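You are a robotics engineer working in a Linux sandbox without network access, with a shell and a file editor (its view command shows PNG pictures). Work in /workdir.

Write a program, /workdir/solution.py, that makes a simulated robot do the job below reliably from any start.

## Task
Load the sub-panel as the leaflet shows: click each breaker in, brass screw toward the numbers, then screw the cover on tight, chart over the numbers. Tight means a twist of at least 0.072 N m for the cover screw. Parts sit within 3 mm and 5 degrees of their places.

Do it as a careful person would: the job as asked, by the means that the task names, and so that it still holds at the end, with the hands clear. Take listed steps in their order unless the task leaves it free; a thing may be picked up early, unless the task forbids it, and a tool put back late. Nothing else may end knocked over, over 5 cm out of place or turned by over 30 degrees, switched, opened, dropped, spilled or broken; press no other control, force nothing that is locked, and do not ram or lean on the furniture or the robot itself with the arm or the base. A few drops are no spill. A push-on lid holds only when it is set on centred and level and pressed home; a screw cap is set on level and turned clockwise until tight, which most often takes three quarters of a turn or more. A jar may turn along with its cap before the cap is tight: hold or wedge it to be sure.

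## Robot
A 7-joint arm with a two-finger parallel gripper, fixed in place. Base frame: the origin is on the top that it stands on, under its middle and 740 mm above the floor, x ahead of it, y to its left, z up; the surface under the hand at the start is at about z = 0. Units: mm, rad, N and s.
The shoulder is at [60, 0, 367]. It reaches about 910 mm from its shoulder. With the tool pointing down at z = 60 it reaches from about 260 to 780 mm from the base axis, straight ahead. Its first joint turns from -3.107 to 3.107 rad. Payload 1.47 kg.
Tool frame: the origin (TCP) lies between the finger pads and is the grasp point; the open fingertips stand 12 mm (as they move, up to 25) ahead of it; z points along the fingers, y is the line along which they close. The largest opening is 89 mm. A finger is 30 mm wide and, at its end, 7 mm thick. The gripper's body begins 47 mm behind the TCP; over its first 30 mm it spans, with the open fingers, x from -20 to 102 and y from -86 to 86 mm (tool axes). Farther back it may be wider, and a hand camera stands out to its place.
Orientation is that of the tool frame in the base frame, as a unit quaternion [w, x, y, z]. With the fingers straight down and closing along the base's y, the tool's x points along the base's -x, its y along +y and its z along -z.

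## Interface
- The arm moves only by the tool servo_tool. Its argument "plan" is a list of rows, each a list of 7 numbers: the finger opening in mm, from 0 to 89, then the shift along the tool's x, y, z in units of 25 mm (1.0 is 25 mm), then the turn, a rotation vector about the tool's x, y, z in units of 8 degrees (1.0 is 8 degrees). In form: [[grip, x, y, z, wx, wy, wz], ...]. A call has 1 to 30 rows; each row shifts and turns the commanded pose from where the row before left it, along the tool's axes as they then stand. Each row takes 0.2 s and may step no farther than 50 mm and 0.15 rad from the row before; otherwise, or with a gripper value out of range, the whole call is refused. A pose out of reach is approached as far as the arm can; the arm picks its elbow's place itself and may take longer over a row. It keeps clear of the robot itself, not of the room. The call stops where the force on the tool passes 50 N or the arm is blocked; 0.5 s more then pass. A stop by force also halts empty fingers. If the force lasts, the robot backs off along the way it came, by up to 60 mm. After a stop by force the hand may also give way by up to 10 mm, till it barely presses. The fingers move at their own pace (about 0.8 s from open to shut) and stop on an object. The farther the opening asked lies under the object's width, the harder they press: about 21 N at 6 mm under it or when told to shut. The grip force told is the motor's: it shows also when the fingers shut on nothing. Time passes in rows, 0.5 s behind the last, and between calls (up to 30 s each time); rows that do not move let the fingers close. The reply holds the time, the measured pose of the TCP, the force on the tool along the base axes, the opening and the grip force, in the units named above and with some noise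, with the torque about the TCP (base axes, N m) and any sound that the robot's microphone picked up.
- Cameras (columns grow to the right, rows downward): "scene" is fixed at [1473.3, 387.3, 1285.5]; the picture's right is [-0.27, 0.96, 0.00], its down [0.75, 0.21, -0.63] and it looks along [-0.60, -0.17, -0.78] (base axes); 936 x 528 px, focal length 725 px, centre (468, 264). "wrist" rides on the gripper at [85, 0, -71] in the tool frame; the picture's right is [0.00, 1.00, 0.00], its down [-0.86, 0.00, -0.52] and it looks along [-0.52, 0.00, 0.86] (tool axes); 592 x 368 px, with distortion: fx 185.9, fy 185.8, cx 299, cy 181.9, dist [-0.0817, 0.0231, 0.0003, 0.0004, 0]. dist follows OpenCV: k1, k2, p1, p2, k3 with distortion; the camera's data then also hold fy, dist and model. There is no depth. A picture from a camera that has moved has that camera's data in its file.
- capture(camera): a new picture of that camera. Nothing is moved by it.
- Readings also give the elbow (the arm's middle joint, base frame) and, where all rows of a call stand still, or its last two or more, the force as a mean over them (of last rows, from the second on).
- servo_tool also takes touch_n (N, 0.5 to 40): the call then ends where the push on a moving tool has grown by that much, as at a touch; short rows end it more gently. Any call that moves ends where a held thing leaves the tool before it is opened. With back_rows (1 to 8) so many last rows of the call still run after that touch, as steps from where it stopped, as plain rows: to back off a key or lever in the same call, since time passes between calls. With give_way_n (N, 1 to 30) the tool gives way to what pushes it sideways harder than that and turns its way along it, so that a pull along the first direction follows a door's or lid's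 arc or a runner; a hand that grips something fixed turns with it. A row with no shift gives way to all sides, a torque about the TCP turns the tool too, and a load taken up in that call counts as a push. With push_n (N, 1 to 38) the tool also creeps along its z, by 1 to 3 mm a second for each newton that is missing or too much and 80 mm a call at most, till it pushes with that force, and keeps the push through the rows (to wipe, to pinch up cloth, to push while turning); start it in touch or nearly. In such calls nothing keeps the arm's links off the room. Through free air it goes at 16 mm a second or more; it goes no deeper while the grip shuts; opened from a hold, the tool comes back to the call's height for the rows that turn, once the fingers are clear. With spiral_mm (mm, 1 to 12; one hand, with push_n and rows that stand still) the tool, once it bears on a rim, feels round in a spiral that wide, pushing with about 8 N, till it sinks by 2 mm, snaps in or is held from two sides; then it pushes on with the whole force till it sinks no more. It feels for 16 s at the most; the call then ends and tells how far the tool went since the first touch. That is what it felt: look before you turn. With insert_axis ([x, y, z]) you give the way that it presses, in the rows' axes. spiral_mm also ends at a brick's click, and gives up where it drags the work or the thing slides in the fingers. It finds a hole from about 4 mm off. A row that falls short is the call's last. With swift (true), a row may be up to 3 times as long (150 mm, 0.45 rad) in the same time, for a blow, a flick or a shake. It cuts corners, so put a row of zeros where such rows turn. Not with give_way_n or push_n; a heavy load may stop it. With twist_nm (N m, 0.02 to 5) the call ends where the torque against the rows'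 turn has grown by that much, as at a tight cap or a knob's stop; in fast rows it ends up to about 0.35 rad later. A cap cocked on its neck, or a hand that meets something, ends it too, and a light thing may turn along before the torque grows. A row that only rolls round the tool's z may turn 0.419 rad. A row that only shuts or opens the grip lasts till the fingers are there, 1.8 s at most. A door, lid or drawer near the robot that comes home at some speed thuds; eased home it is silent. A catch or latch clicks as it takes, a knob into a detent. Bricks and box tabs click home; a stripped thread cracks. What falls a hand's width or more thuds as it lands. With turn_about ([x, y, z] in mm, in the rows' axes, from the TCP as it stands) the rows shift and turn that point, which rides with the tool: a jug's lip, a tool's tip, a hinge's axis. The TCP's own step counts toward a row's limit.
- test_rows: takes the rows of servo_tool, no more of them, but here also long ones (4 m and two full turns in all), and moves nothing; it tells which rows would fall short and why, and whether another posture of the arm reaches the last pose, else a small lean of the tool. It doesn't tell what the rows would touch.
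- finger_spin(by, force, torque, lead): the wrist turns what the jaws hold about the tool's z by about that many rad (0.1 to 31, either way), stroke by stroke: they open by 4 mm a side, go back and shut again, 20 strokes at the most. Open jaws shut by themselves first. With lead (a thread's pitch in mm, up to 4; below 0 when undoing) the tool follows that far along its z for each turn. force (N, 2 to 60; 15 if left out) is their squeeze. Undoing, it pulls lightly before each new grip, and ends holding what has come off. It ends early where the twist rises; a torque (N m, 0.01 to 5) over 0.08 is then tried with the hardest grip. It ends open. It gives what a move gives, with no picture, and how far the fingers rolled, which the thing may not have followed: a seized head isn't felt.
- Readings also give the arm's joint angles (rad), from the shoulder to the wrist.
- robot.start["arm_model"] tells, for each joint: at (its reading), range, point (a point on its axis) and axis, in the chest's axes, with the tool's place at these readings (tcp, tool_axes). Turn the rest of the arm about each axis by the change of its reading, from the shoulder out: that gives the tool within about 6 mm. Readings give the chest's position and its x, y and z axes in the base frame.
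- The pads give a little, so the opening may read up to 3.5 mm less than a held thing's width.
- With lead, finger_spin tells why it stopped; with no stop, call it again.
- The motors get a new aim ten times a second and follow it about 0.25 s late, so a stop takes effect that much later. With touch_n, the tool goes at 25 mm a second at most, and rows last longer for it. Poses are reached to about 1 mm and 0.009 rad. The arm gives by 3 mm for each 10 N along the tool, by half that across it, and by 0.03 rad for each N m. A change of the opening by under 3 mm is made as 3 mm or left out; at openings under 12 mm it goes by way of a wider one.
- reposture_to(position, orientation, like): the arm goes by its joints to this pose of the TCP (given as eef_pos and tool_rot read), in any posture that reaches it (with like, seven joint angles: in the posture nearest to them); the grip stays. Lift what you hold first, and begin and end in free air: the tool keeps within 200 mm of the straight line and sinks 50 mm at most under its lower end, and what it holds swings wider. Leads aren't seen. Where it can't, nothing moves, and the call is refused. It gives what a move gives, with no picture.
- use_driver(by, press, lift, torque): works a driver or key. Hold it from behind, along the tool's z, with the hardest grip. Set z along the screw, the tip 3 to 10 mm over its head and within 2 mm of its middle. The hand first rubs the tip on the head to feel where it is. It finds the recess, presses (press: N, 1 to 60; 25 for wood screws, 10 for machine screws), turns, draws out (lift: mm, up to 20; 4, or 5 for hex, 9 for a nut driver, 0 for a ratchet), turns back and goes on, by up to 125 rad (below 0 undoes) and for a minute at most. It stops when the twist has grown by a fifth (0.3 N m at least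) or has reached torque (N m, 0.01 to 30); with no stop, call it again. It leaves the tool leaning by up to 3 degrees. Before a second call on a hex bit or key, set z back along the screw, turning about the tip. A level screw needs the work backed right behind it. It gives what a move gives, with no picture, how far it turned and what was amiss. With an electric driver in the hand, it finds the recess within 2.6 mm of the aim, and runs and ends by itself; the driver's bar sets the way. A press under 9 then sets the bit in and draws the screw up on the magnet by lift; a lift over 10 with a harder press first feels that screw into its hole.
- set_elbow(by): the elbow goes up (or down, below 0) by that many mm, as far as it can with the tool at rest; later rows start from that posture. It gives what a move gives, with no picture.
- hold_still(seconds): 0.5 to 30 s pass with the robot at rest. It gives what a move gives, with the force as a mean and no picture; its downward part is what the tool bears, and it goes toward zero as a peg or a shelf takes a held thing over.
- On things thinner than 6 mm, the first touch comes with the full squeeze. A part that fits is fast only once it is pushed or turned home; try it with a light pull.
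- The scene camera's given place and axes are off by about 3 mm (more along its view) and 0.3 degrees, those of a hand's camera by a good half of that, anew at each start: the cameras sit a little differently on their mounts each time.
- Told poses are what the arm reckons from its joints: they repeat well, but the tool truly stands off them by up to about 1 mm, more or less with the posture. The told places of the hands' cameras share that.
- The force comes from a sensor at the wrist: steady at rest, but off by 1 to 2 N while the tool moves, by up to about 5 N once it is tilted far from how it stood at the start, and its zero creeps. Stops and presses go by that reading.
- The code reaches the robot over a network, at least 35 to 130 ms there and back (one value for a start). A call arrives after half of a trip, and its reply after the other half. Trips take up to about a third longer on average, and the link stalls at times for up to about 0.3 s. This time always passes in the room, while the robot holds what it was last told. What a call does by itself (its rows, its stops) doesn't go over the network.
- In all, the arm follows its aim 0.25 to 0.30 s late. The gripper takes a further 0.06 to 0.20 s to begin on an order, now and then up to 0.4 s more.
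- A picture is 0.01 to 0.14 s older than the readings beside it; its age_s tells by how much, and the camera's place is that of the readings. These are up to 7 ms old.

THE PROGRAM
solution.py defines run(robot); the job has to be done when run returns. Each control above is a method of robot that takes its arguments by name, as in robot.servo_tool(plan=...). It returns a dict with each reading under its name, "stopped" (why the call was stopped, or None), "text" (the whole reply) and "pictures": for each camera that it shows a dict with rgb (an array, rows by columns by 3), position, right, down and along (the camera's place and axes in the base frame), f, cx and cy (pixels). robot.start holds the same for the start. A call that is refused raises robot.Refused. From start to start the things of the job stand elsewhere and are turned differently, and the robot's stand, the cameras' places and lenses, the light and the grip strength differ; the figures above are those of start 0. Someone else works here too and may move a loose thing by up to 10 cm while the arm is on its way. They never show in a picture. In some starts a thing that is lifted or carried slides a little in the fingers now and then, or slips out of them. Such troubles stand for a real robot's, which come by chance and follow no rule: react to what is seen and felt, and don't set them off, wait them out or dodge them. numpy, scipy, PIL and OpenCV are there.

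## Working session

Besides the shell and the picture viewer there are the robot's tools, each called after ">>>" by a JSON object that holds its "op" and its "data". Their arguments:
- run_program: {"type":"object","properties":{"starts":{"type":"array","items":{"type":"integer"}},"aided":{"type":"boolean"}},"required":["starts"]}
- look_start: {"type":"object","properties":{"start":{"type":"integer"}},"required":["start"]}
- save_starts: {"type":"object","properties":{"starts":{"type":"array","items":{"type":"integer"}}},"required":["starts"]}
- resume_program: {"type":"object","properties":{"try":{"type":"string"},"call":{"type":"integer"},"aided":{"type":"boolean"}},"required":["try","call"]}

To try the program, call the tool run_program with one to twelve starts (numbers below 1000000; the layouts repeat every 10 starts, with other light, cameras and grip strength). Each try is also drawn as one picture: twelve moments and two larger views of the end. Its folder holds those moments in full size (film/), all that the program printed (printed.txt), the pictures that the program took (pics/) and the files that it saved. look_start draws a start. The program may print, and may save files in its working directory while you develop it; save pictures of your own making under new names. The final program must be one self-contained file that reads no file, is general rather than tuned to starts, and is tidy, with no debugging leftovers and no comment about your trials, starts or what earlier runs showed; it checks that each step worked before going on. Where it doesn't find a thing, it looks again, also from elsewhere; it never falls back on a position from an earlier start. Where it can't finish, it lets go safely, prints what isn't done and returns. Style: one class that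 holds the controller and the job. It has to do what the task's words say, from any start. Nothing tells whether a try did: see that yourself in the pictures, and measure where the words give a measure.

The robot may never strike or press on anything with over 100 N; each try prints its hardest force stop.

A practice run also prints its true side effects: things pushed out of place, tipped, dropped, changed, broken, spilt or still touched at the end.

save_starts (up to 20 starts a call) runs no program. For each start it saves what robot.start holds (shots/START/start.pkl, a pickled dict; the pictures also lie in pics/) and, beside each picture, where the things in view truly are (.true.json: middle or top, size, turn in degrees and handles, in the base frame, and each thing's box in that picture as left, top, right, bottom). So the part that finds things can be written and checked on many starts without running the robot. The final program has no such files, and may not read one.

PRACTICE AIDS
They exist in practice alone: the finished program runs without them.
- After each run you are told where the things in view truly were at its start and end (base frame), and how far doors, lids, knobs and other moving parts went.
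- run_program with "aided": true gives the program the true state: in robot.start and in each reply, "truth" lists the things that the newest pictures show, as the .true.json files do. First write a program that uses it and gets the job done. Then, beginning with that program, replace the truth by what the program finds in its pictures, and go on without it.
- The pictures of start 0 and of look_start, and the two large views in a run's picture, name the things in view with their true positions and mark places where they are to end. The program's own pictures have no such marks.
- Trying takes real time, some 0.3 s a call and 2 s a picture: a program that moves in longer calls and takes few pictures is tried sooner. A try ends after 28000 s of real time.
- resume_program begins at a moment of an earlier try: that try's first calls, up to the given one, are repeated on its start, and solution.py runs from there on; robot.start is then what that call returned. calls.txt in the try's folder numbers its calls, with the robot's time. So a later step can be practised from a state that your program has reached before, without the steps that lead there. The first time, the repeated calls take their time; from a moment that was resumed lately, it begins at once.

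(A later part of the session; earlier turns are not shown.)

```bash
cd /workdir/src; cat f_breakers.py
```

```text
    # ---------------------------------------------------------------------------------- breakers

    def choose_breaker(self):
        """A fallen breaker or the easiest one for the next slot, or else one that hems it in."""
        def effort(breaker, without=()):
            costs = self.pick_costs(breaker, GRIPS, without)[1]
            steep = np.array([grip.pose[2, 2] > -0.49 for grip in GRIPS])
            return min(costs[:2].min() - 3, (costs + 4 * steep).min())

        fitting = [breaker for breaker in self.breakers if breaker.colour == ORDER[self.filled]]
        if not fitting:
            raise Setback(f"no {ORDER[self.filled]} breaker is in sight")
        askew = [breaker for breaker in self.breakers if breaker.rest == "askew"]
        for wanted in (min(some, key=effort) for some in (askew, fitting) if some):
            near = sorted(self.breakers, key=lambda other: np.linalg.norm(
                carry(other.pose, 32 * Z) - carry(wanted.pose, 32 * Z)))
            for count in range(1, 5):
                if np.isfinite(effort(wanted, near[:count])):
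                    free = [breaker for breaker in near[:count][::-1] if np.isfinite(effort(breaker))]
                    if free:
                        return free[0]
        raise Setback("no way to take the breaker")

    def inspect(self, breaker):
        """Looks closely at a breaker and its neighbours; gives the view."""
        middle = carry(breaker.pose, 32 * Z)
        view = self.look(middle, 190, without=[breaker])
        for other in self.breakers:
            place, before = carry(other.pose, 32 * Z), other.pose
            near = np.linalg.norm(place - middle) < 130
            plain = self.shown([view], None, carry(before, BREAKER_CORNERS[:16]), [other]) > 0.9
            if other.rest != "askew" and (other is breaker or near and plain):
                agreement = self.fit_breaker([view], other)
                self.log("inspect", other.colour, other.rest, agreement, other.sure,
                         carry(other.pose, 32 * Z) - place)
                if agreement < (0.55 if other is breaker else 0.25):
                    self.doubted.append(place)
                    raise Setback("a breaker is not where it was")
                if other is not breaker:
                    other.pose = before
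        return view

    @staticmethod
    def places(breaker, stance, bare):
        """Poses in which a breaker would rest in that stance on bare table, the nearest first."""
        here = carry(breaker.pose, 32 * Z) * [1, 1, 0]
        spots = here + np.array(list(product(range(-360, 361, 20), range(-360, 361, 20), [0])))
        spots = spots[np.abs(np.linalg.norm(spots - BASE, axis=1) - 450) < 190]
        spots = spots[np.argsort(np.linalg.norm(spots - here, axis=1))]
        poses = np.array([shift(spot) for spot in spots[bare(spots)]]).reshape(-1, 1, 4, 4)
        poses = (poses @ [turn(Z * k * 30 * DEG) for k in range(12)]).reshape(-1, 4, 4)
        x, y, _ = carry(stance, BREAKER_CORNERS).T
        foot = list(product(np.arange(x.min() - 5, x.max() + 8, 5), np.arange(y.min() - 5, y.max() + 8, 5), [0]))
        return poses[bare(carry(poses, foot)).all(axis=1)][:1500] @ stance if len(poses) else poses

    def best_place(self, breaker, grip, joints, places, sequels):
        """The best place to set a breaker down at for one of the next grips: its cost, it and a posture."""
        load = box_balls(BREAKER, 12.5, inverse(grip.pose)) + [0, 0, 0, 8]
        room = self.hand_room(places @ grip.pose, grip.opening, [breaker], load)
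        costs = np.linalg.norm(places[:, :3, 3] - breaker.pose[:3, 3], axis=1) / 400 + 10 / np.maximum(room, 1e-3)
        costs += np.maximum(160 - self.inland(carry(places, 32 * Z)), 0) ** 2 / 2500
        some = np.argsort(costs + self.random.random(len(places)))[:70]
        postures, strain = self.grip_costs(places[some] @ grip.pose, grip.opening, [breaker], load, 5, joints)
        best = np.argsort(costs[some] + strain)[:10]
        places = places[some[best]]
        later = [self.grip_costs(places @ sequel.pose, sequel.opening, [breaker], None, 6)[1] for sequel in sequels]
        costs = (costs[some] + strain)[best] + np.min(later, axis=0)
        return costs.min(), places[costs.argmin()], postures[best[costs.argmin()]]

    def plan_setting(self, breaker, view):
        """How to take a breaker and where to set it down: upright, or else where it is freer."""
        joints, costs = self.pick_costs(breaker, GRIPS)
        bare = self.bare_table(view, breaker)
        stances = sorted(((rest, RESTS[rest] @ turn(Z * half)) for rest in ("lying", "on end") for half in (0, np.pi)),
                         key=lambda pair: -pair[1][2, :3] @ breaker.pose[2, :3])
        for rest, stance in [("upright", np.eye(4))] + stances:
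            sequels = [grip for grip in GRIPS if max(grip.pose[2, 2], (stance @ grip.pose)[2, 2]) < -0.55]
            sequels = sequels[:2 if rest == "upright" else 4]
            places, plans = self.places(breaker, stance, bare), []
            for k in np.argsort(costs)[:np.isfinite(costs).sum() if len(places) else 0]:
                if len(plans) < 3 and (stance @ GRIPS[k].pose)[2, 2] < -0.49:
                    cost, *where = self.best_place(breaker, GRIPS[k], joints[k], places, sequels)
                    plans += [(costs[k] + cost, k, where)] if np.isfinite(cost) else []
            if plans:
                _, k, where = min(plans, key=lambda plan: plan[0])
                return GRIPS[k], joints[k], rest, *where
        return None

    def refit_held(self, view):
        """Sees how the breaker sits in the fingers now."""
        breaker = self.held
        if not self.holding():
            raise Setback("the breaker has slipped out")
        breaker.pose = view.tool @ breaker.in_hand
        parts = [("black", BREAKER[0]), (breaker.colour, BREAKER[1])]
        agreement = self.fit([view], breaker, parts, (0.6, 0.3, 2.5, 0.01, 0.015, 0.005),
                             view.tool @ shift(15 * Z), reach=8)
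        self.log("held", agreement, (inverse(view.tool @ breaker.in_hand) @ breaker.pose)[:3, 3])
        if agreement > 0.45:
            self.keep(inverse(view.tool) @ breaker.pose)

    def set_anew(self, breaker, view):
        """Takes a breaker and sets it down so that it is a step nearer to being seated."""
        plan = self.plan_setting(breaker, view) or self.plan_setting(
            breaker, self.look(carry(breaker.pose, 32 * Z), 380))
        if not plan:
            raise Setback("no place to set the breaker down")
        grip, joints, rest, place, posture = plan
        self.log("set", rest, np.arccos(-grip.pose[2, 2]) / DEG, grip.width, place[:2, 3])
        self.take(breaker, grip, joints)
        above = shift(25 * Z) @ place @ inverse(breaker.in_hand)
        self.travel(above, self.solve(above[None], posture[None])[0][0])
        self.refit_held(self.snap())
        self.set_down(place, early=5.5)
        breaker.pose, breaker.rest = place, rest

    def fill(self, count):
        """Notes how many slots hold their breakers."""
        self.filled = count
        self.panel.boxes = PANEL + [tuple(np.add(box, np.repeat([x, 0, FLOOR], 2)))
                                    for x in SLOTS[:count] for box in BREAKER]

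    def press_home(self):
        """Pushes on the head of each breaker that may have come loose, clear of its toggle."""
        for _ in range(30):
            self.unsure = self.unsure[:self.filled]
            if not self.unsure:
                return
            head = [self.unsure[-1], -16, FLOOR + BREAKER[1][5] + fingertip(0)]
            poses = np.array([self.panel.pose @ downward(head, heading) for heading in (np.pi / 2, -np.pi / 2)])
            tool = poses[self.travel_best(shift(45 * Z) @ poses, np.zeros(2))]
            self.set_grip(0)
            self.move(shift(9 * Z) @ tool, step=10, touch=2)
            self.settle(shift(6 * Z) @ tool)
            if not self.move(shift(-3 * Z) @ tool, step=0.7, touch=2):
                raise Setback("a breaker has left its slot")
            self.log("press", head[0], (self.pose - tool)[:3, 3])
            self.unsure.remove(head[0])
            for force in (12, 28, 1):
                self.press(force, self.plumb(), rows=5)
            self.log("pressed", (self.pose - tool)[:3, 3])
            self.move(shift(45 * Z) @ self.pose)
        raise Setback("the breakers do not stay fast")

    def clicks_in(self):
        """Pushes the held breaker home; tells whether it clicked or withstands a light pull."""
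        for force in (28, 36, 28):
            if "snap" in str(self.press(force, rows=8).get("heard")):
                return True
            self.press(2)
            if self.move(shift(5 * Z) @ self.aim, step=1, touch=5):
                return True
            self.move(shift(-10 * Z) @ self.aim, step=1.5, touch=4)
        return False

    def seat(self, breaker):
        """Clicks the held breaker into the next slot."""
        def over(height, aside=0.0):
            return self.panel.pose @ shift(SLOTS[self.filled] + aside, 0, FLOOR + height) @ inverse(breaker.in_hand)

        self.travel(over(90, 3))
        view = self.snap()
        self.refit_held(view)
        if self.fit_panel([view], (3, 3, 0, 0, 0, 0.02), reach=5) < 0.35:
            raise Setback("the panel is not where it was")
        self.move(over(75, 3))
        if self.move(over(24, 3), step=10, touch=5):
            raise Setback("the breaker met something over its slot")
        self.settle(over(20, 0.6))
        self.move(shift(-23 * Z) @ self.aim, step=1.5, touch=4)
        self.log("touch", (inverse(over(0)) @ self.pose)[:3, 3])
        if self.pose[2, 3] - over(0)[2, 3] > 11:
            self.press(10, spiral_mm=3)
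            self.log("spiral", (inverse(over(0)) @ self.pose)[:3, 3], self.reply.get("heard"))
        if not self.clicks_in():
            raise Setback("the breaker did not click in")
        self.log("push", (inverse(over(0)) @ self.pose)[:3, 3], self.reply["ft_force"], self.reply.get("heard"))
        self.press(2)
        self.breakers = [other for other in self.breakers if other is not breaker]
        self.fill(self.filled + 1)
        self.release(70)

    def load_slot(self, number):
        """Stands a breaker of the right colour up, takes it from above and seats it."""
        for _ in range(12):
            self.press_home()
            if self.filled >= number:
                return
            breaker = self.choose_breaker()
            view = self.inspect(breaker)
            joints, costs = self.pick_costs(breaker, GRIPS[:2])
            slot = self.panel.pose @ shift(SLOTS[self.filled], 0, FLOOR)
            costs += [self.postures(slot @ grip.pose, near)[1][0] for grip, near in zip(GRIPS, joints)]
            if breaker.colour == ORDER[self.filled] and breaker.rest == "upright" and np.isfinite(costs.min()):
                if breaker.sure < 0.4:
                    raise Setback("the brass screw does not show")
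                self.take(breaker, GRIPS[costs.argmin()], joints[costs.argmin()])
                self.seat(breaker)
                continue
            try:
                self.set_anew(breaker, view)
            except Unreachable:
                if self.held:
                    raise
        raise Setback("the breaker would not stand where it can be taken")
```

```bash
cd /workdir/src; cat g_cover.py z_run.py
```

```text
    # ------------------------------------------------------------------------------------- cover

    def cover_errors(self, reach=KNOB * X):
        """How far two opposite points of the cover, its knobs unless told, are from their places on the panel."""
        points = np.array([reach, -reach])
        return carry(inverse(self.panel.pose) @ self.cover.pose, points) - points - (RIM + 2) * Z

    def see_cover(self, search=True):
        """Looks closely at the cover, and at the panel where the cover lies on it."""
        middle = self.cover.pose[:3, 3]
        near = middle - unit((middle - BASE) * [1, 1, 0]) * max(np.linalg.norm(middle - BASE) - 700, 0) / 2
        views = [self.look(near, distance, bearing(middle - BASE) + side * DEG, [self.cover])
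                 for distance, side in ((280, 50), (200, -50))]
        before = self.cover.pose
        agreement = max(self.fit_cover(views, reach=reach) for reach in (14, 5))
        self.log("cover", agreement, (inverse(before) @ self.cover.pose)[:3, 3], self.cover.pose[:3, 3], self.cover.pose[2, :2] / DEG)
        if agreement < 0.5:
            self.cover.pose = before
            if not (search and self.find_cover(views)):
                raise Setback("the cover is not where it was")
            self.see_cover(search=False)
        elif np.abs(self.cover_errors()).max() < 40:
            self.fit_panel(views, (3, 3, 0, 0, 0, 0.02), reach=3)
            self.log("errors", self.cover_errors().ravel())

    def laid_pose(self, grip):
        """Where the cover is let go: on the rim and the breakers, with room for the inner finger."""
        side = np.sign(grip.pose[1, 3])
        rise = FLOOR - RIM + BREAKER[1 if side > 0 else 2][5]
        return (self.panel.pose @ shift(0, 105 * side, RIM) @ turn(-X * side * np.arctan(rise / 113))
                @ shift(0, -91 * side, 2))

    def lift_costs(self, pose, grips, least=3.0):
        """Postures and costs for lifting the cover from a pose and laying it on, grip by grip."""
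        tools = np.array([pose @ grip.pose for grip in grips])
        joints, costs = self.grip_costs(tools, 89, [self.cover], least=least)
        for k in np.flatnonzero(np.isfinite(costs)):
            costs[k] += grips[k].cost + self.postures(self.laid_pose(grips[k]) @ grips[k].pose, joints[k])[1][0]
        return joints, costs + self.jitter(len(grips))

    def slide_costs(self, goal, joints, costs):
        """The costs of the knob grips, with that of sliding the cover to a pose added."""
        some = np.flatnonzero(np.isfinite(costs))
        extra = np.zeros(len(costs))
        if len(some):
            ends = np.array([goal @ KNOB_GRIPS[k].pose for k in some])
            after, reached = self.solve(ends, joints[some])
            reached &= self.hand_room(ends, 42, [self.cover]) > 4
            extra[some] = np.where(reached, self.strain(after), np.inf)
        return costs + extra

    def nearer_pose(self):
        """The nearest level pose that the cover can be slid to and then lifted from."""
        start = flat(self.cover.pose[:3, 3], bearing(self.cover.pose[:3, 0]))
        moves = np.array(list(product(range(-210, 211, 15), range(-210, 211, 15), np.arange(-6, 7) * 8 * DEG)))
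        poses = np.array([shift(x, y, 0) @ start @ turn(Z * angle) for x, y, angle in moves])
        holds = np.array([grip.pose for grip in STRIP_GRIPS])
        far = np.linalg.norm(carry(poses, carry(holds, WRIST)) - SHOULDER, axis=2) > REACH - 14
        efforts = (np.hypot(moves[:, 0], moves[:, 1]) / 40 + 3 * np.abs(moves[:, 2]) + self.jitter(len(moves)))
        far |= (np.hypot(moves[:, 0], moves[:, 1]) < 25)[:, None]
        costs = np.where(far, np.inf, efforts[:, None] + [2 * grip.cost for grip in STRIP_GRIPS])
        rim = box_balls(COVER, 10)[:, :3]
        rim = rim[(np.abs(rim[:, :2]) > [160, 100]).any(axis=1)]
        picks = self.pick_costs(self.cover, KNOB_GRIPS)
        if not np.isfinite(picks[1].min()):
            raise Setback("no knob of the cover is within reach")
        least = min(self.distance(carry(start, rim), [self.cover]).min() - 1, 16)
        for k in np.argsort(costs.min(axis=1))[:np.isfinite(costs.min(axis=1)).sum()]:
            way = np.array([shift(x, y, 0) @ start @ turn(Z * angle)
                            for x, y, angle in np.linspace(0, moves[k], 7)])
            if self.distance(carry(way, rim), [self.cover]).min() > least:
                grips = [STRIP_GRIPS[i] for i in np.flatnonzero(costs[k] < costs[k].min() + 1.1)]
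                if (np.isfinite(self.lift_costs(poses[k], grips, 14)[1]).any()
                        and np.isfinite(self.slide_costs(poses[k], *picks)).any()):
                    self.log("nearer", moves[k])
                    return poses[k]
        raise Setback("the cover cannot be brought within reach")

    def slide_cover(self, goal, end=0, force=20):
        """Slides the cover by a knob, by that at one end if so told, to a pose in its plane."""
        joints, costs = self.pick_costs(self.cover, KNOB_GRIPS)
        costs = self.slide_costs(goal, joints, costs)
        costs += [20 * (grip.pose[0, 3] * end < 0) + abs(end * grip.pose[1, 1]) for grip in KNOB_GRIPS]
        if not np.isfinite(costs.min()):
            raise Setback("no knob of the cover is within reach")
        grip = KNOB_GRIPS[costs.argmin()]
        knob = np.sign(grip.pose[0, 3]) * KNOB * X
        start, finish = carry(self.cover.pose, knob), carry(goal, knob)
        motion = (flat([*finish[:2], start[2] + 2 * (not end)], bearing(goal[:3, 0]))
                  @ inverse(flat(start, bearing(self.cover.pose[:3, 0]))))
        self.take(self.cover, grip, joints[costs.argmin()])
        try:
            self.log("slide", knob, grip.pose[:3, 2], finish - start, self.opening)
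            if not self.move(motion @ self.pose, step=1.5 if end else 8, swing=0.04, touch=force):
                self.settle(self.aim)
            self.log("slid", self.reply["stopped"], self.reply["ft_force"], self.reply["torque"])
        finally:
            self.release()

    def lay_cover(self, grip, joints):
        """Lifts the cover and lays it on the panel, nearly in place; tells whether the grip was free."""
        self.log("lift", grip.pose[:3, 3], grip.pose[:3, 2])
        try:
            self.take(self.cover, grip, joints, slack=7)
        except Setback:
            self.recover()
            return False
        self.load[:, 3] += 15  # The plate sags and sways.
        self.log("gripped", (inverse(grip.pose) @ inverse(self.cover.in_hand))[:3, 3], self.opening)
        self.move(shift(25 * Z) @ self.aim, step=8)
        tool = self.laid_pose(grip) @ inverse(self.cover.in_hand)
        self.travel(shift(35 * Z) @ tool)
        self.settle(shift(22 * Z) @ tool, step=10)
        self.move(shift(-4 * Z) @ tool, step=2, touch=6)
        self.log("laid", (self.pose - tool)[:3, 3], self.reply["stopped"])
        self.release()
        return True

    def cover_panel(self):
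        """Brings the cover within reach, lays it on and slides it till it lies flat and true."""
        spots, blocked = np.array([grip.pose[:2, 3] for grip in STRIP_GRIPS]), np.zeros(len(STRIP_GRIPS))
        for count in range(20):
            self.see_cover()
            knobs, holes = self.cover_errors(), self.cover_errors(LUG * Y)
            level = np.abs([knobs[:, 2], holes[:, 2]]).max() < 3.5
            if level and np.linalg.norm(holes[:, :2], axis=1).max() < 1.1 + count / 20:
                return
            if np.abs(knobs).max() < 40:
                hanging = not level and np.abs(knobs[:, :2]).max() < 1.5
                aside = self.random.uniform(-1, 1, 2) * hanging
                end = (1, -1)[np.argmax(np.abs(knobs[:, 1]) + knobs[:, 2] / 10)]
                self.slide_cover(self.panel.pose @ shift(*aside, RIM + 2), end, 4 if level or hanging else 9)
                continue
            joints, costs = self.lift_costs(self.cover.pose, STRIP_GRIPS)
            best = np.argmin(costs + blocked)
            if not np.isfinite(costs[best] + blocked[best]):
                self.slide_cover(self.nearer_pose())
                blocked[:] = 0
            elif not self.lay_cover(STRIP_GRIPS[best], joints[best]):
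                blocked[np.abs(spots - spots[best]).max(axis=1) < 12.5] = np.inf
        raise Setback("the cover does not lie true")

    # ----------------------------------------------------------------------------------- the job

    def log(self, *items):
        print(f"{self.reply['t']:.0f}", *(np.round(item, 2) if isinstance(item, (float, list, np.ndarray))
                                          else item for item in items))

    def make_room(self):
        """Shifts the hand, step by step, to where it and the arm have room."""
        ways = unit([way for way in product((-1, 0, 1), (-1, 0, 1), (0, 1)) if any(way)])
        for _ in range(10):
            poses = np.array([self.aim] + [shift(12 * way) @ self.aim for way in ways])
            joints, reached = self.solve(poses, np.tile(self.joints, (len(poses), 1)))
            room = np.minimum(self.hand_room(poses, self.grip), self.arm_room(joints)) - 100 * ~reached
            if room[0] > 25 or not room.argmax() or self.move(poses[room.argmax()], touch=8):
                return

    def recover(self):
        """After a setback: takes back or lowers what the hand still holds, and draws the hand clear."""
        self.aim = self.pose.copy()
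        self.rest()
        if self.holding() and self.tries % 3 < 2:
            with suppress(Setback):
                self.put_back()
        if self.held and self.opening > 2:
            self.move(shift(-self.pose[2, 3] * Z) @ self.aim, step=4, touch=4)
            self.release(0)
        if self.held:
            self.held.pose = self.pose @ self.held.in_hand
        self.held, self.load = None, np.zeros((0, 4))
        if self.pose[2, 3] < 130 and self.hand_room(self.pose, self.grip) < 25:
            self.draw_back(touch=8)
        self.make_room()

    def attempt(self, step, *arguments):
        """Carries a step out; where it fails, looks at things afresh and tries again."""
        self.shunned = []
        for self.tries in range(8):
            try:
                if self.tries:
                    self.recover()
                    if step != self.survey:
                        self.look_again()
                return step(*arguments)
            except (Setback, self.robot.Refused) as setback:
                trouble = setback
                self.log("SETBACK", setback)
        raise Setback(trouble)

    def withdraw(self):
        """Lets go of whatever is held and takes the hand up, clear of everything."""
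        self.tries = 0
        for step in (self.recover, lambda: self.overview(NEAR_STATIONS[1:2])):
            try:
                step()
            except (Setback, self.robot.Refused) as setback:
                print(f"While withdrawing the hand: {setback}.")

    def work(self):
        """Does the job step by step, and tells what is left undone if a step cannot be done."""
        sides = {"upper": 1, "lower": -1}
        steps = [("find the things", self.survey)]
        steps += [(f"click breaker {number} in", self.load_slot, number) for number in range(1, len(ORDER) + 1)]
        steps += [("lay the cover on", self.cover_panel), ("make sure of the breakers", self.press_home)]
        steps += [(f"{verb} the {name} screw", step, side) for (verb, step), (name, side) in product(
            (("start", self.start_screw), ("run down", self.run_down), ("tighten", self.tighten)), sides.items())]
        steps += [("put the driver back", self.return_driver), ("make sure of the breakers", self.press_home)]
        for count, (_, *step) in enumerate(steps):
            if count < self.checkpoint(count): continue
            try:
                self.attempt(*step)
            except Setback as setback:
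                print(f"Stopped, as {setback}. Not done: {'; '.join(name for name, *_ in steps[count:])}.")
                break
        else:
            print("The sub-panel is loaded and its cover is screwed on tight.")
        self.withdraw()


def run(robot):
    SubPanelJob(robot).work()
```

```bash
cd /workdir/runs; ls | tail -30; for f in */trace.txt; do if grep -q '"pop"\|pop' $f; then echo "== $f"; grep -n -B2 "pop" $f | cut -c1-260; fi; done | tail -80
```

```text
046_start83
046_start84
046_start85
046_start86
046_start87
046_start88
046_start89
047_start90
047_start91
047_start92
047_start93
047_start94
047_start95
047_start96
047_start97
047_start98
047_start99
048_start100
048_start101
048_start102
048_start103
048_start104
048_start105
048_start106
048_start107
048_start108
048_start109
049_start109
050_start108
050_start109
--
387-387 servo_tool {'plan': (1, [-0.1, -0.3, 0.4], 0.0)} t=602.7 eef_pos=[653.1, 76.8, 109.6] ft_force=[0.8, 2.0, -0.8] torque=[0.12, -0.15, 0.0] opening=42.0
388-388 servo_tool {'plan': (1, [0.5, 0.2, 0.4], 0.0)} t=603.6 eef_pos=[652.8, 76.5, 109.6] ft_force=[2.6, 1.7, -0.9] torque=[0.09, -0.14, 0.03] opening=42.0
389:389 servo_tool {'plan': (16, [-0.1, 0.2, 23.0], 0.0), 'touch_n': 4} t=605.0 eef_pos=[652.3, 76.1, 107.7] ft_force=[-0.3, 0.1, -1.3] torque=[0.02, -0.08, 0.01] opening=42.0 heard=pop stopped=stopped in row 4: the force on the tool changed by as much as was 
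== 031_start57/trace.txt
335-335 servo_tool {'plan': (1, [3.0, 0.0, 4.0], 0.0)} t=549.9 eef_pos=[649.7, 75.7, 110.3] ft_force=[1.4, 0.6, -0.6] torque=[0.06, -0.12, -0.04] opening=42.0
336-336 servo_tool {'plan': (1, [0.5, -0.5, 1.4], 0.0)} t=550.7 eef_pos=[650.1, 75.4, 108.5] ft_force=[1.4, 2.3, 0.4] torque=[0.18, -0.16, -0.09] opening=42.0
337:337 servo_tool {'plan': (1, [0.5, 0.0, -0.4], 0.0)} t=551.5 eef_pos=[649.5, 74.9, 108.2] ft_force=[2.0, 2.2, -0.5] torque=[0.18, -0.22, -0.09] opening=42.0 heard=pop
== 031_start59/trace.txt
400-400 servo_tool {'plan': (1, [0.3, -0.3, 0.5], 0.0)} t=659.8 eef_pos=[564.4, 118.4, 109.3] ft_force=[1.4, 1.3, -1.1] torque=[0.06, 0.1, 0.0] opening=42.0
401-401 servo_tool {'plan': (1, [0.3, -0.3, 0.4], 0.0)} t=660.6 eef_pos=[564.9, 117.7, 108.8] ft_force=[2.5, 1.4, -0.8] torque=[0.04, 0.0, -0.06] opening=42.0
402:402 servo_tool {'plan': (1, [0.1, 0.6, -0.1], 0.0)} t=661.5 eef_pos=[564.3, 118.1, 108.8] ft_force=[1.6, 1.5, -1.0] torque=[0.07, -0.05, -0.04] opening=42.0 heard=pop
--
789-789 servo_tool {'plan': (1, [0.0, 0.0, 0.0], 0.0)} t=1296.5 eef_pos=[426.5, -13.0, 108.3] ft_force=[0.6, -0.5, 0.4] torque=[0.12, 0.11, 0.08] opening=21.7
790-790 servo_tool {'plan': (1, [-0.6, 0.3, 0.0], 0.0)} t=1297.3 eef_pos=[427.1, -15.4, 107.7] ft_force=[1.7, -2.4, -0.1] torque=[0.12, 0.09, -0.05] opening=21.7
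791:791 servo_tool {'plan': (1, [0.6, -1.8, -0.8], 0.0)} t=1298.2 eef_pos=[426.6, -14.5, 108.5] ft_force=[3.8, -4.0, 0.1] torque=[0.14, 0.16, -0.18] opening=21.7 heard=pop, pop
== 034_start52/trace.txt
9-485 servo_tool {'plan': (1, [0.0, 1.0, 0.0], 0.0)} t=737.1 eef_pos=[528.1, -51.7, 98.8] ft_force=[-0.2, 1.1, 0.8] torque=[0.01, 0.0, 0.0] opening=0.0
10-486 servo_tool {'plan': (1, [0.0, 1.0, 0.0], 0.0)} t=737.9 eef_pos=[528.2, -52.0, 98.8] ft_force=[-0.8, 2.9, 1.3] torque=[0.03, -0.02, -0.01] opening=0.0
11:487 servo_tool {'plan': (1, [0.0, 1.0, 0.0], 0.0)} t=738.6 eef_pos=[528.2, -53.6, 99.0] ft_force=[0.1, 2.8, 0.7] torque=[-0.01, -0.02, 0.0] opening=0.0 heard=pop, pop
--
24-500 servo_tool {'plan': (1, [-1.0, 0.0, 0.0], 0.0)} t=751.1 eef_pos=[564.8, -117.9, 99.4] ft_force=[4.7, 0.8, 0.6] torque=[-0.01, -0.07, 0.0] opening=0.0
25-501 hold_still {'seconds': 0.5} t=752.1 eef_pos=[564.8, -117.9, 99.4] ft_force=[4.7, 0.8, 0.5] torque=[-0.01, -0.09, 0.0] opening=0.0
26:502 servo_tool {'plan': (1, [-1.0, 0.0, 0.0], 0.0)} t=752.9 eef_pos=[561.6, -118.3, 98.6] ft_force=[1.6, 0.9, 1.2] torque=[-0.01, -0.01, -0.01] opening=0.0 heard=pop
--
38-514 servo_tool {'plan': (1, [-1.0, 0.0, 0.0], 0.0)} t=764.6 eef_pos=[571.5, -194.4, 98.7] ft_force=[5.0, -0.6, 0.5] torque=[-0.02, -0.12, 0.02] opening=0.0
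39-515 servo_tool {'plan': (1, [-1.0, 0.0, 0.0], 0.0)} t=765.4 eef_pos=[571.4, -194.4, 98.7] ft_force=[6.1, 0.3, 0.5] torque=[-0.03, -0.14, 0.01] opening=0.0
40:516 servo_tool {'plan': (1, [-1.0, 0.0, 0.0], 0.0)} t=766.1 eef_pos=[568.2, -194.5, 99.5] ft_force=[1.6, 0.7, 1.5] torque=[0.01, -0.04, -0.02] opening=0.0 heard=pop
--
50-526 servo_tool {'plan': (1, [-0.0, -1.0, -0.0], 0.0)} t=776.4 eef_pos=[551.3, -317.0, 99.1] ft_force=[-0.3, -0.9, 0.7] torque=[-0.03, 0.0, -0.01] opening=0.0
51-527 servo_tool {'plan': (1, [-0.0, -1.0, -0.0], 0.0)} t=777.1 eef_pos=[551.2, -316.6, 99.2] ft_force=[1.2, -2.3, -0.2] torque=[-0.11, -0.01, -0.02] opening=0.0
52:528 servo_tool {'plan': (1, [-0.0, -1.0, -0.0], 0.0)} t=777.9 eef_pos=[551.1, -315.2, 99.1] ft_force=[0.6, -2.1, 0.0] torque=[-0.06, -0.02, 0.02] opening=0.0 heard=pop, pop
== 035_start60/trace.txt
174-174 servo_tool {'plan': (16, [-0.0, 0.1, 23.0], 0.0), 'touch_n': 4} t=278.9 eef_pos=[562.9, 47.1, 91.2] ft_force=[-0.2, -1.7, -1.4] torque=[-0.09, -0.01, 0.07] opening=42.0 stopped=stopped in row 15: the force on the tool changed by as much as was asked; t
175-175 servo_tool {'plan': (8, [0.0, 0.0, 0.0], 0.0), 'push_n': 28.0, 'insert_axis': [0.0, 0.0, 1.0]} t=281.1 eef_pos=[563.8, 46.8, 87.7] ft_force=[-13.2, -5.0, 27.2] torque=[-0.06, 0.47, 0.23] opening=42.0 heard=snap
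176:176 servo_tool {'plan': (4, [0.0, 0.0, 0.0], 0.0), 'push_n': 2.0, 'insert_axis': [0.0, 0.0, 1.0]} t=282.4 eef_pos=[563.4, 47.0, 87.9] ft_force=[-1.4, -2.6, -0.9] torque=[-0.1, 0.1, 0.11] opening=42.0 heard=pop
--
629-629 servo_tool {'plan': (1, [0.0, 0.0, 0.0], 0.0)} t=994.2 eef_pos=[707.8, 197.0, 108.6] ft_force=[-0.7, 1.8, 2.7] torque=[0.13, -0.11, -0.07] opening=21.7
630-630 servo_tool {'plan': (1, [-0.2, 0.7, 0.2], 0.0)} t=995.0 eef_pos=[707.8, 196.9, 108.6] ft_force=[-1.4, 2.1, 3.1] torque=[0.12, -0.15, -0.08] opening=21.7
631:631 servo_tool {'plan': (1, [-0.2, 0.7, 0.2], 0.0)} t=995.8 eef_pos=[708.4, 195.0, 108.6] ft_force=[-0.7, 1.5, 2.9] torque=[0.08, -0.16, -0.09] opening=21.7 heard=pop
== 035_start65/trace.txt
559-559 servo_tool {'plan': (1, [0.4, 0.6, -0.5], 56.0)} t=892.4 eef_pos=[627.5, 33.5, 95.2] ft_force=[0.2, 0.3, -1.3] torque=[-0.07, 0.12, 0.01] opening=56.1
560-560 servo_tool {'plan': (1, [-0.7, -0.1, 0.3], 56.0)} t=893.2 eef_pos=[626.4, 33.0, 95.1] ft_force=[0.4, 0.1, -1.4] torque=[-0.04, 0.15, 0.0] opening=56.1
561:561 servo_tool {'plan': (1, [0.0, 0.0, 0.0], 0.0)} t=895.0 eef_pos=[627.1, 32.2, 96.4] ft_force=[2.3, -1.3, 0.4] torque=[-0.16, 0.03, 0.03] opening=44.0 heard=pop
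== 036_start78/trace.txt
606-606 servo_tool {'plan': (7, [0.1, -9.8, -0.3], 0.0), 'touch_n': 9} t=951.8 eef_pos=[506.9, 220.4, 121.4] ft_force=[-3.2, -1.7, 1.0] torque=[0.05, -0.07, 0.06] opening=21.6
607-607 servo_tool {'plan': (1, [0.0, 0.0, 0.0], 0.0)} t=952.6 eef_pos=[506.9, 220.4, 121.4] ft_force=[-3.1, -1.8, 0.8] torque=[0.06, -0.07, 0.07] opening=21.6
608:608 servo_tool {'plan': (1, [0.3, -0.9, -0.2], 0.0)} t=954.3 eef_pos=[509.1, 220.6, 121.4] ft_force=[-1.6, 0.3, -0.6] torque=[0.12, -0.1, 0.08] opening=21.6 heard=pop, pop, pop, pop, pop
--
842-842 reposture_to {} t=1280.1 eef_pos=[458.5, 72.6, 96.3] ft_force=[-0.6, 0.2, 0.1] torque=[-0.01, -0.07, -0.08] opening=8.7
843-843 reposture_to {} t=1281.2 eef_pos=[500.1, 54.7, 106.8] ft_force=[-0.3, -0.6, -0.8] torque=[0.13, -0.12, -0.01] opening=8.7
844:844 reposture_to {} t=1282.5 eef_pos=[490.3, 68.9, 91.6] ft_force=[-0.1, -6.7, 1.0] torque=[0.44, -0.13, 0.34] opening=8.7 heard=pop, pop, pop, pop, pop, pop, pop, pop stopped=the force on the tool passed its limit at 75 N (the readings are from after the 
== 046_start89/trace.txt
863-863 servo_tool {'plan': (6, [-0.5, -0.0, 51.0], 0.0), 'touch_n': 5} t=1458.2 eef_pos=[601.3, 157.2, 116.2] ft_force=[0.6, 0.1, -1.8] torque=[0.0, 0.08, -0.02] opening=42.1 q [ 0.26  0.6   0.02  1.85 -0.01  0.68 -0.49]
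864-864 servo_tool {'plan': (1, [-2.4, 0.0, 4.0], 0.0)} t=1459.0 eef_pos=[599.7, 155.7, 112.1] ft_force=[0.4, 0.1, -1.7] torque=[0.0, 0.06, -0.02] opening=42.1 q [ 0.26  0.61  0.02  1.86 -0.01  0.67 -0.5 ]
865:865 servo_tool {'plan': (16, [-0.2, -0.0, 23.0], 0.0), 'touch_n': 4} t=1462.2 eef_pos=[599.6, 154.8, 98.4] ft_force=[0.5, -0.9, -1.3] torque=[-0.03, 0.13, 0.01] opening=42.1 heard=pop stopped=stopped in row 13: the force on the tool changed by as much as w
== 047_start93/trace.txt
167-167 servo_tool {'plan': (1, [-0.9, 0.4, -0.3], 0.0)} t=273.1 eef_pos=[563.1, -25.0, 106.6] ft_force=[-0.2, 0.1, -1.3] torque=[0.01, -0.05, -0.01] opening=42.2 q [-0.08  0.47  0.02  2.12  0.02  0.54 -0.87]
168-168 servo_tool {'plan': (1, [-0.1, -0.6, 0.2], 0.0)} t=273.9 eef_pos=[562.1, -24.6, 106.6] ft_force=[-0.3, 0.4, -1.3] torque=[0.0, -0.09, -0.01] opening=42.2 q [-0.08  0.47  0.02  2.12  0.02  0.54 -0.87]
169:169 servo_tool {'plan': (16, [-0.5, 0.2, 23.0], 0.0), 'touch_n': 4} t=277.5 eef_pos=[562.3, -24.7, 89.3] ft_force=[-0.8, -0.5, 0.2] torque=[-0.05, -0.04, -0.02] opening=42.2 heard=pop stopped=stopped in row 15: the force on the tool changed by as much as w
--
608-608 servo_tool {'plan': (3, [1.1, 4.3, 0.6], 0.0), 'touch_n': 9} t=962.2 eef_pos=[500.4, -90.3, 107.3] ft_force=[-2.9, 3.4, -1.9] torque=[-0.08, -0.12, -0.01] opening=21.7 q [-0.22  0.39 -0.    2.23  0.11  0.62  2.04]
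609-609 servo_tool {'plan': (1, [0.0, 0.0, 0.0], 0.0)} t=963.1 eef_pos=[500.4, -90.3, 107.4] ft_force=[-3.1, 3.3, -1.8] torque=[-0.07, -0.1, 0.01] opening=21.7 q [-0.22  0.39 -0.    2.23  0.11  0.62  2.04]
610:610 servo_tool {'plan': (1, [-0.5, -1.3, -1.4], 0.0)} t=963.9 eef_pos=[500.7, -90.5, 107.7] ft_force=[-5.5, 3.8, -1.7] torque=[-0.02, 0.0, 0.15] opening=21.7 heard=pop q [-0.22  0.39 -0.    2.23  0.11  0.63  2.04]
== 047_start94/trace.txt
722-722 servo_tool {'plan': (1, [0.0, 0.0, 0.0], 42.0)} t=1151.9 eef_pos=[462.5, 19.4, 108.4] ft_force=[0.5, 1.4, 0.4] torque=[-0.2, 0.11, -0.04] opening=42.0 q [ 0.09  0.22 -0.03  2.55 -0.26  0.3   2.67]
723-723 servo_tool {'plan': (1, [0.0, 0.0, 0.0], 0.0)} t=1153.7 eef_pos=[462.6, 19.4, 108.4] ft_force=[0.6, 1.1, 0.7] torque=[-0.19, 0.08, -0.07] opening=21.6 q [ 0.09  0.22 -0.04  2.55 -0.26  0.3   2.68]
724:724 servo_tool {'plan': (2, [1.4, -1.3, 0.4], 0.0), 'touch_n': 4} t=1154.7 eef_pos=[462.4, 16.6, 107.2] ft_force=[1.9, 0.4, 0.4] torque=[-0.09, 0.21, -0.05] opening=21.6 heard=pop q [ 0.08  0.22 -0.03  2.55 -0.24  0.3   2.66]
== 047_start96/trace.txt
608-608 servo_tool {'plan': (1, [-0.0, 0.5, 0.3], 42.0)} t=1029.9 eef_pos=[479.8, -52.0, 107.9] ft_force=[0.1, 0.4, 0.3] torque=[-0.05, 0.03, -0.02] opening=41.6 q [-0.06  0.27 -0.05  2.48 -0.2   0.32  2.55]
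609-609 servo_tool {'plan': (1, [-0.1, -0.9, -0.7], 42.0)} t=1030.8 eef_pos=[481.1, -53.1, 108.8] ft_force=[0.3, 0.6, 0.2] torque=[-0.08, 0.04, -0.02] opening=41.6 q [-0.06  0.27 -0.05  2.48 -0.2   0.33  2.55]
610:610 servo_tool {'plan': (1, [0.0, 0.0, 0.0], 0.0)} t=1032.9 eef_pos=[481.1, -53.1, 108.7] ft_force=[0.1, 0.9, 0.3] torque=[-0.03, 0.05, -0.13] opening=21.7 heard=pop q [-0.06  0.27 -0.05  2.48 -0.2   0.33  2.55]
== 047_start97/trace.txt
582-582 servo_tool {'plan': (4, [-0.0, -0.0, 45.0], 42.0), 'touch_n': 5} t=988.2 eef_pos=[701.2, 140.7, 108.9] ft_force=[-0.3, 0.1, 1.0] torque=[0.0, -0.03, 0.02] opening=41.6 q [ 0.26  0.87 -0.03  1.42 -0.09  0.8   2.66]
583-583 servo_tool {'plan': (1, [0.0, 0.0, 0.0], 42.0)} t=989.0 eef_pos=[701.1, 140.8, 109.1] ft_force=[-0.2, 0.3, 0.9] torque=[-0.03, -0.02, 0.01] opening=41.6 q [ 0.26  0.87 -0.03  1.42 -0.09  0.8   2.66]
584:584 servo_tool {'plan': (1, [0.0, 0.0, 0.0], 0.0)} t=990.2 eef_pos=[701.1, 140.9, 109.1] ft_force=[-0.5, 0.6, 1.0] torque=[-0.03, -0.01, 0.08] opening=21.6 heard=pop q [ 0.26  0.87 -0.03  1.42 -0.09  0.8   2.66]
== 050_start108/trace.txt
541-541 servo_tool {'plan': (1, [0.0, 0.0, 0.0], 0.0)} t=906.2 eef_pos=[716.8, 13.9, 125.4] ft_force=[-1.2, 1.0, -1.3] torque=[0.07, 0.17, 0.0] opening=21.6 q [ 0.02  0.81  0.    1.48 -0.02  0.75  0.81]
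542-542 servo_tool {'plan': (1, [0.6, -0.2, -0.1], 0.0)} t=907.1 eef_pos=[716.9, 13.8, 124.8] ft_force=[-1.6, 1.3, -1.0] torque=[0.06, 0.13, 0.01] opening=21.6 q [ 0.02  0.82  0.01  1.47 -0.02  0.76  0.8 ]
543:543 servo_tool {'plan': (1, [0.5, -0.3, -0.8], 0.0)} t=908.0 eef_pos=[718.0, 13.4, 126.3] ft_force=[-1.8, 1.2, -1.2] torque=[0.06, 0.18, 0.13] opening=21.6 heard=pop, pop q [ 0.02  0.81  0.    1.48 -0.02  0.75  0.81]
```

```bash
cd /workdir/src; cat e_handle.py; cat /workdir/dev/build.py
```

```text
    # ---------------------------------------------------------------------------------- handling

    def grip_costs(self, poses, opening, without, load=None, least=2.0, near=None):
        """Postures and costs for coming to the tool poses along the fingers with that opening."""
        room = np.min([self.hand_room(poses @ shift(-back * Z), opening, without, None if back else load)
                       for back in (0, 22, RUN_UP)], axis=0)
        joints, costs = np.zeros((len(poses), 7)), np.full(len(poses), np.inf)
        free = (room > least) & (carry(poses, hand_balls(opening - 13)[:18, :3])[..., 2].min(axis=1) > 2.5)
        for pose in self.shunned:
            free &= np.abs(inverse(pose) @ poses - np.eye(4))[:, :3].max(axis=1) @ [50, 50, 50, 1] > 30
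        if free.any():
            joints[free], strain = self.postures(poses[free], near)
            before, reached = self.solve(poses[free] @ shift(-RUN_UP * Z), joints[free])
            reached &= (np.abs(before - joints[free]).max(axis=1) < 0.7) & (self.arm_room(before) > 12)
            reached &= self.solve(shift(35 * Z) @ poses[free], joints[free])[1]
            strain += 2 * ~self.solve(shift(150 * Z) @ poses[free] @ shift(-RUN_UP * Z), before)[1]
            joints[free] = before
            costs[free] = np.where(reached, strain + 8 / (room[free] + 2), np.inf)
        return joints, costs

    def pick_costs(self, thing, grips, without=()):
        """Postures and costs for taking a thing with each of the grips.

        A tighter fit will do for a thing that has fallen askew, and after setbacks.
        """
        joints, costs = np.zeros((len(grips), 7)), np.zeros(len(grips))
        least = -1.0 if getattr(thing, "rest", None) == "askew" else max(2.0 - self.tries, -1.0)
        for opening in {grip.opening for grip in grips}:
            some = [k for k, grip in enumerate(grips) if grip.opening == opening]
            poses = np.array([thing.pose @ grips[k].pose for k in some])
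            joints[some], costs[some] = self.grip_costs(poses, opening, [thing, *without], least=least)
        return joints, costs + [grip.cost for grip in grips] + self.jitter(len(grips))

    def take(self, thing, grip, joints, slack=0.0, feel=False):
        """Comes to a thing along the fingers and shuts them on it.

        The fingers may touch down too early by slack; with feel, they go down till they do.
        """
        pose = thing.pose @ grip.pose
        self.set_grip(grip.opening)
        self.shunned.append(pose)
        self.travel(pose @ shift(-RUN_UP * Z), joints)
        for aside in (0, 1.3, -1.3)[:3 if slack else 1]:
            goal = pose @ shift(aside * Y)
            if slack:
                self.move(goal @ shift(-18 * Z), step=12, touch=5)
                self.settle(goal @ shift(-18 * Z))
            if not self.move(goal, step=2 if slack else 12, touch=3 if slack else 5):
                self.settle(goal, within=0.8)
                break
            self.log("met", (inverse(goal) @ self.pose)[:3, 3])
            if np.linalg.norm(self.pose[:3, 3] - goal[:3, 3]) < max(slack, 3):
                break
        else:
            raise Setback("the fingers met something")
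        thing.pose = goal @ inverse(grip.pose)
        if feel and self.move(shift(-6 * Z) @ self.aim, step=0.8, touch=2):
            thing.pose = shift((self.pose[2, 3] - pose[2, 3] + 2.5) * Z) @ thing.pose
            self.log("felt", self.pose[2, 3] - pose[2, 3] + 2.5)
        self.set_grip(0)
        if abs(self.opening - grip.width + 0.3) > min(3, grip.width / 6):
            self.log("width", self.opening)
            self.set_grip(grip.opening)
            raise Setback("the fingers shut on the wrong width")
        self.shunned.pop()
        thing.grip, thing.origin, self.held = grip, thing.pose, thing
        self.keep(inverse(self.pose) @ thing.pose)

    def keep(self, pose):
        """Notes how the held thing sits in the tool frame."""
        self.held.in_hand = pose
        self.load = box_balls(self.held.boxes, 12.5, pose)

    def holding(self):
        """Whether the opening still tells of the thing that was taken."""
        width = self.held.grip.width if self.held else 0
        return abs(self.opening - width + 0.3) < min(4, width / 5)

    def release(self, back=RUN_UP):
        """Opens the fingers and draws them back."""
        thing = self.held
        thing.pose = self.pose @ thing.in_hand
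        self.set_grip(thing.grip.opening)
        self.held, self.load = None, np.zeros((0, 4))
        self.draw_back(back)

    def set_down(self, pose, above=25.0, early=10.0):
        """Lowers the held thing onto what lies under the pose, which it may meet so early, and lets go."""
        tool = pose @ inverse(self.held.in_hand)
        self.move(shift(above * Z) @ tool, step=15)
        if not self.move(shift(10 * Z) @ tool, step=10, touch=4):
            self.move(shift(-5 * Z) @ tool, step=1.5, touch=2.5)
        self.log("down", self.pose[2, 3] - tool[2, 3])
        if self.pose[2, 3] - tool[2, 3] > early:
            raise Setback("something lies in the way")
        self.release()

    def put_back(self):
        """Takes the held thing back to where it came from."""
        self.travel(shift(25 * Z) @ self.held.origin @ inverse(self.held.in_hand))
        self.set_down(self.held.origin)

    def inland(self, points):
        """How far points lie within the table's edges."""
        return (TABLE[1:4:2] - np.abs(carry(inverse(self.table.pose), points)[..., :2])).min(axis=-1)

    def bare_table(self, view, thing):
        """A test of which table points the view shows bare, or covered by that thing alone."""
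        line = np.arange(-400, 401, 4.0)
        origin = carry(thing.pose, [0, 0, 0]) * [1, 1, 0]
        ground = origin + np.dstack([*np.meshgrid(line, line), np.zeros((len(line),) * 2)])
        pixels = self.project(view, ground)
        wood = sample(view.hues["wood"] * view.free, pixels) > 0.6
        own = hidden(self.eye(view), ground.reshape(-1, 3) - Z, thing.pose,
                     np.add(thing.boxes, [-9, 9] * 3)).reshape(wood.shape)
        bare = np.uint8(wood & (sample(view.hues["speck"], pixels) < 0.25))
        near = bare * (cv2.dilate(np.uint8(own), np.ones((15, 15))) > 0)
        if near.any():
            bare |= own & (cv2.fillConvexPoly(0 * bare, cv2.convexHull(cv2.findNonZero(near)), 1) > 0)
        return lambda points: sample(np.float32(bare), (points - origin)[..., :2] / 4 + 100) > 0.99
import glob,sys,base64
def source():
    s=open('/workdir/src/a_head.py').read(); i=s.index('\n\ndef unit')
    s=s[:i]+open('/workdir/src/a1_looks.py').read()+s[i:]
    for f in sorted(glob.glob('/workdir/src/*.py')):
        if not f.endswith(('a_head.py','a1_looks.py')):
            t=open(f).read(); s+=('\n' if f.endswith('b_motion.py') else '')+t
    return s
if __name__=='__main__':
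    ck=[a for a in sys.argv[1:] if a.endswith('.pkl')]; extra=[a for a in sys.argv[1:] if a.endswith('.py')]
    st=base64.b64encode(open(ck[0],'rb').read()).decode() if ck else ''
    open('/workdir/solution.py','w').write(source()+open('/workdir/dev/wrap.py').read()+open('/workdir/dev/model.py').read()+f'STATE={st!r}\n'+''.join(open(f).read() for f in extra))
```

```bash
cd /workdir/runs/048_start109; ls; sed -n 1,5p calls.txt; sed -n 735,790p calls.txt | cut -c1-220; cat printed.txt; ls film pics | head -40
```

```text
calls.txt
film
film.png
pics
printed.txt
solution.py
1 1.2 s servo_tool
2 3.3 s reposture_to
3 5.5 s reposture_to
4 6.2 s servo_tool
5 7.3 s hold_still
735 1116.7 s capture
736 1122.8 s reposture_to
737 1123.8 s hold_still
738 1123.9 s capture
739 1127.3 s reposture_to
740 1128.4 s hold_still
741 1128.4 s capture
742 1130.1 s servo_tool
743 1134.2 s reposture_to
744 1135.8 s servo_tool
745 1136.6 s servo_tool
746 1139.1 s servo_tool
747 1140.8 s servo_tool
748 1142.6 s servo_tool
749 1144.5 s servo_tool
750 1148.6 s servo_tool
751 1149.4 s servo_tool
752 1150.4 s servo_tool
753 1152.6 s servo_tool
754 1153.9 s servo_tool
755 1155.1 s servo_tool
756 1157.3 s reposture_to
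757 1158.3 s hold_still
758 1158.4 s capture
759 1162.4 s reposture_to
760 1163.4 s hold_still
761 1163.5 s capture
762 1165.7 s servo_tool
763 1167.8 s reposture_to
764 1170.2 s servo_tool
765 1171.0 s servo_tool
766 1172.1 s servo_tool
767 1174.5 s servo_tool
768 1175.3 s servo_tool
769 1176.1 s servo_tool
770 1177.2 s servo_tool
771 1178.6 s servo_tool
772 1183.9 s reposture_to
773 1185.0 s hold_still
774 1185.0 s capture
775 1189.0 s reposture_to
776 1190.0 s hold_still
777 1190.1 s capture
778 1191.5 s servo_tool
779 1194.2 s reposture_to
780 1196.6 s servo_tool
781 1197.4 s servo_tool
782 1198.6 s servo_tool
783 1201.3 s servo_tool
784 1202.1 s servo_tool
785 1203.3 s servo_tool
786 1204.5 s servo_tool
787 1206.6 s reposture_to
788 1207.6 s hold_still
789 1207.7 s capture
790 1211.7 s reposture_to
Stopped, as the cover does not lie true. Not done: lay the cover on; make sure of the breakers; start the upper screw; start the lower screw; run down the upper screw; run down the lower screw; tighten the upper screw; tighten the lower screw; put the driver back; make sure of the breakers.
film:
00_0s.png
01_94s.png
02_251s.png
03_495s.png
04_836s.png
05_1278s.png
06_1749s.png
07_2647s.png
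08_3094s.png
09_3612s.png
10_4437s.png
11_5010s.png

pics:
000_scene.json
000_scene.png
000_wrist.json
000_wrist.png
007_wrist.json
007_wrist.png
011_wrist.json
011_wrist.png
014_wrist.json
014_wrist.png
018_wrist.json
018_wrist.png
021_wrist.json
021_wrist.png
025_wrist.json
025_wrist.png
029_wrist.json
029_wrist.png
032_wrist.json
032_wrist.png
036_wrist.json
036_wrist.png
039_wrist.json
039_wrist.png
044_wrist.json
```

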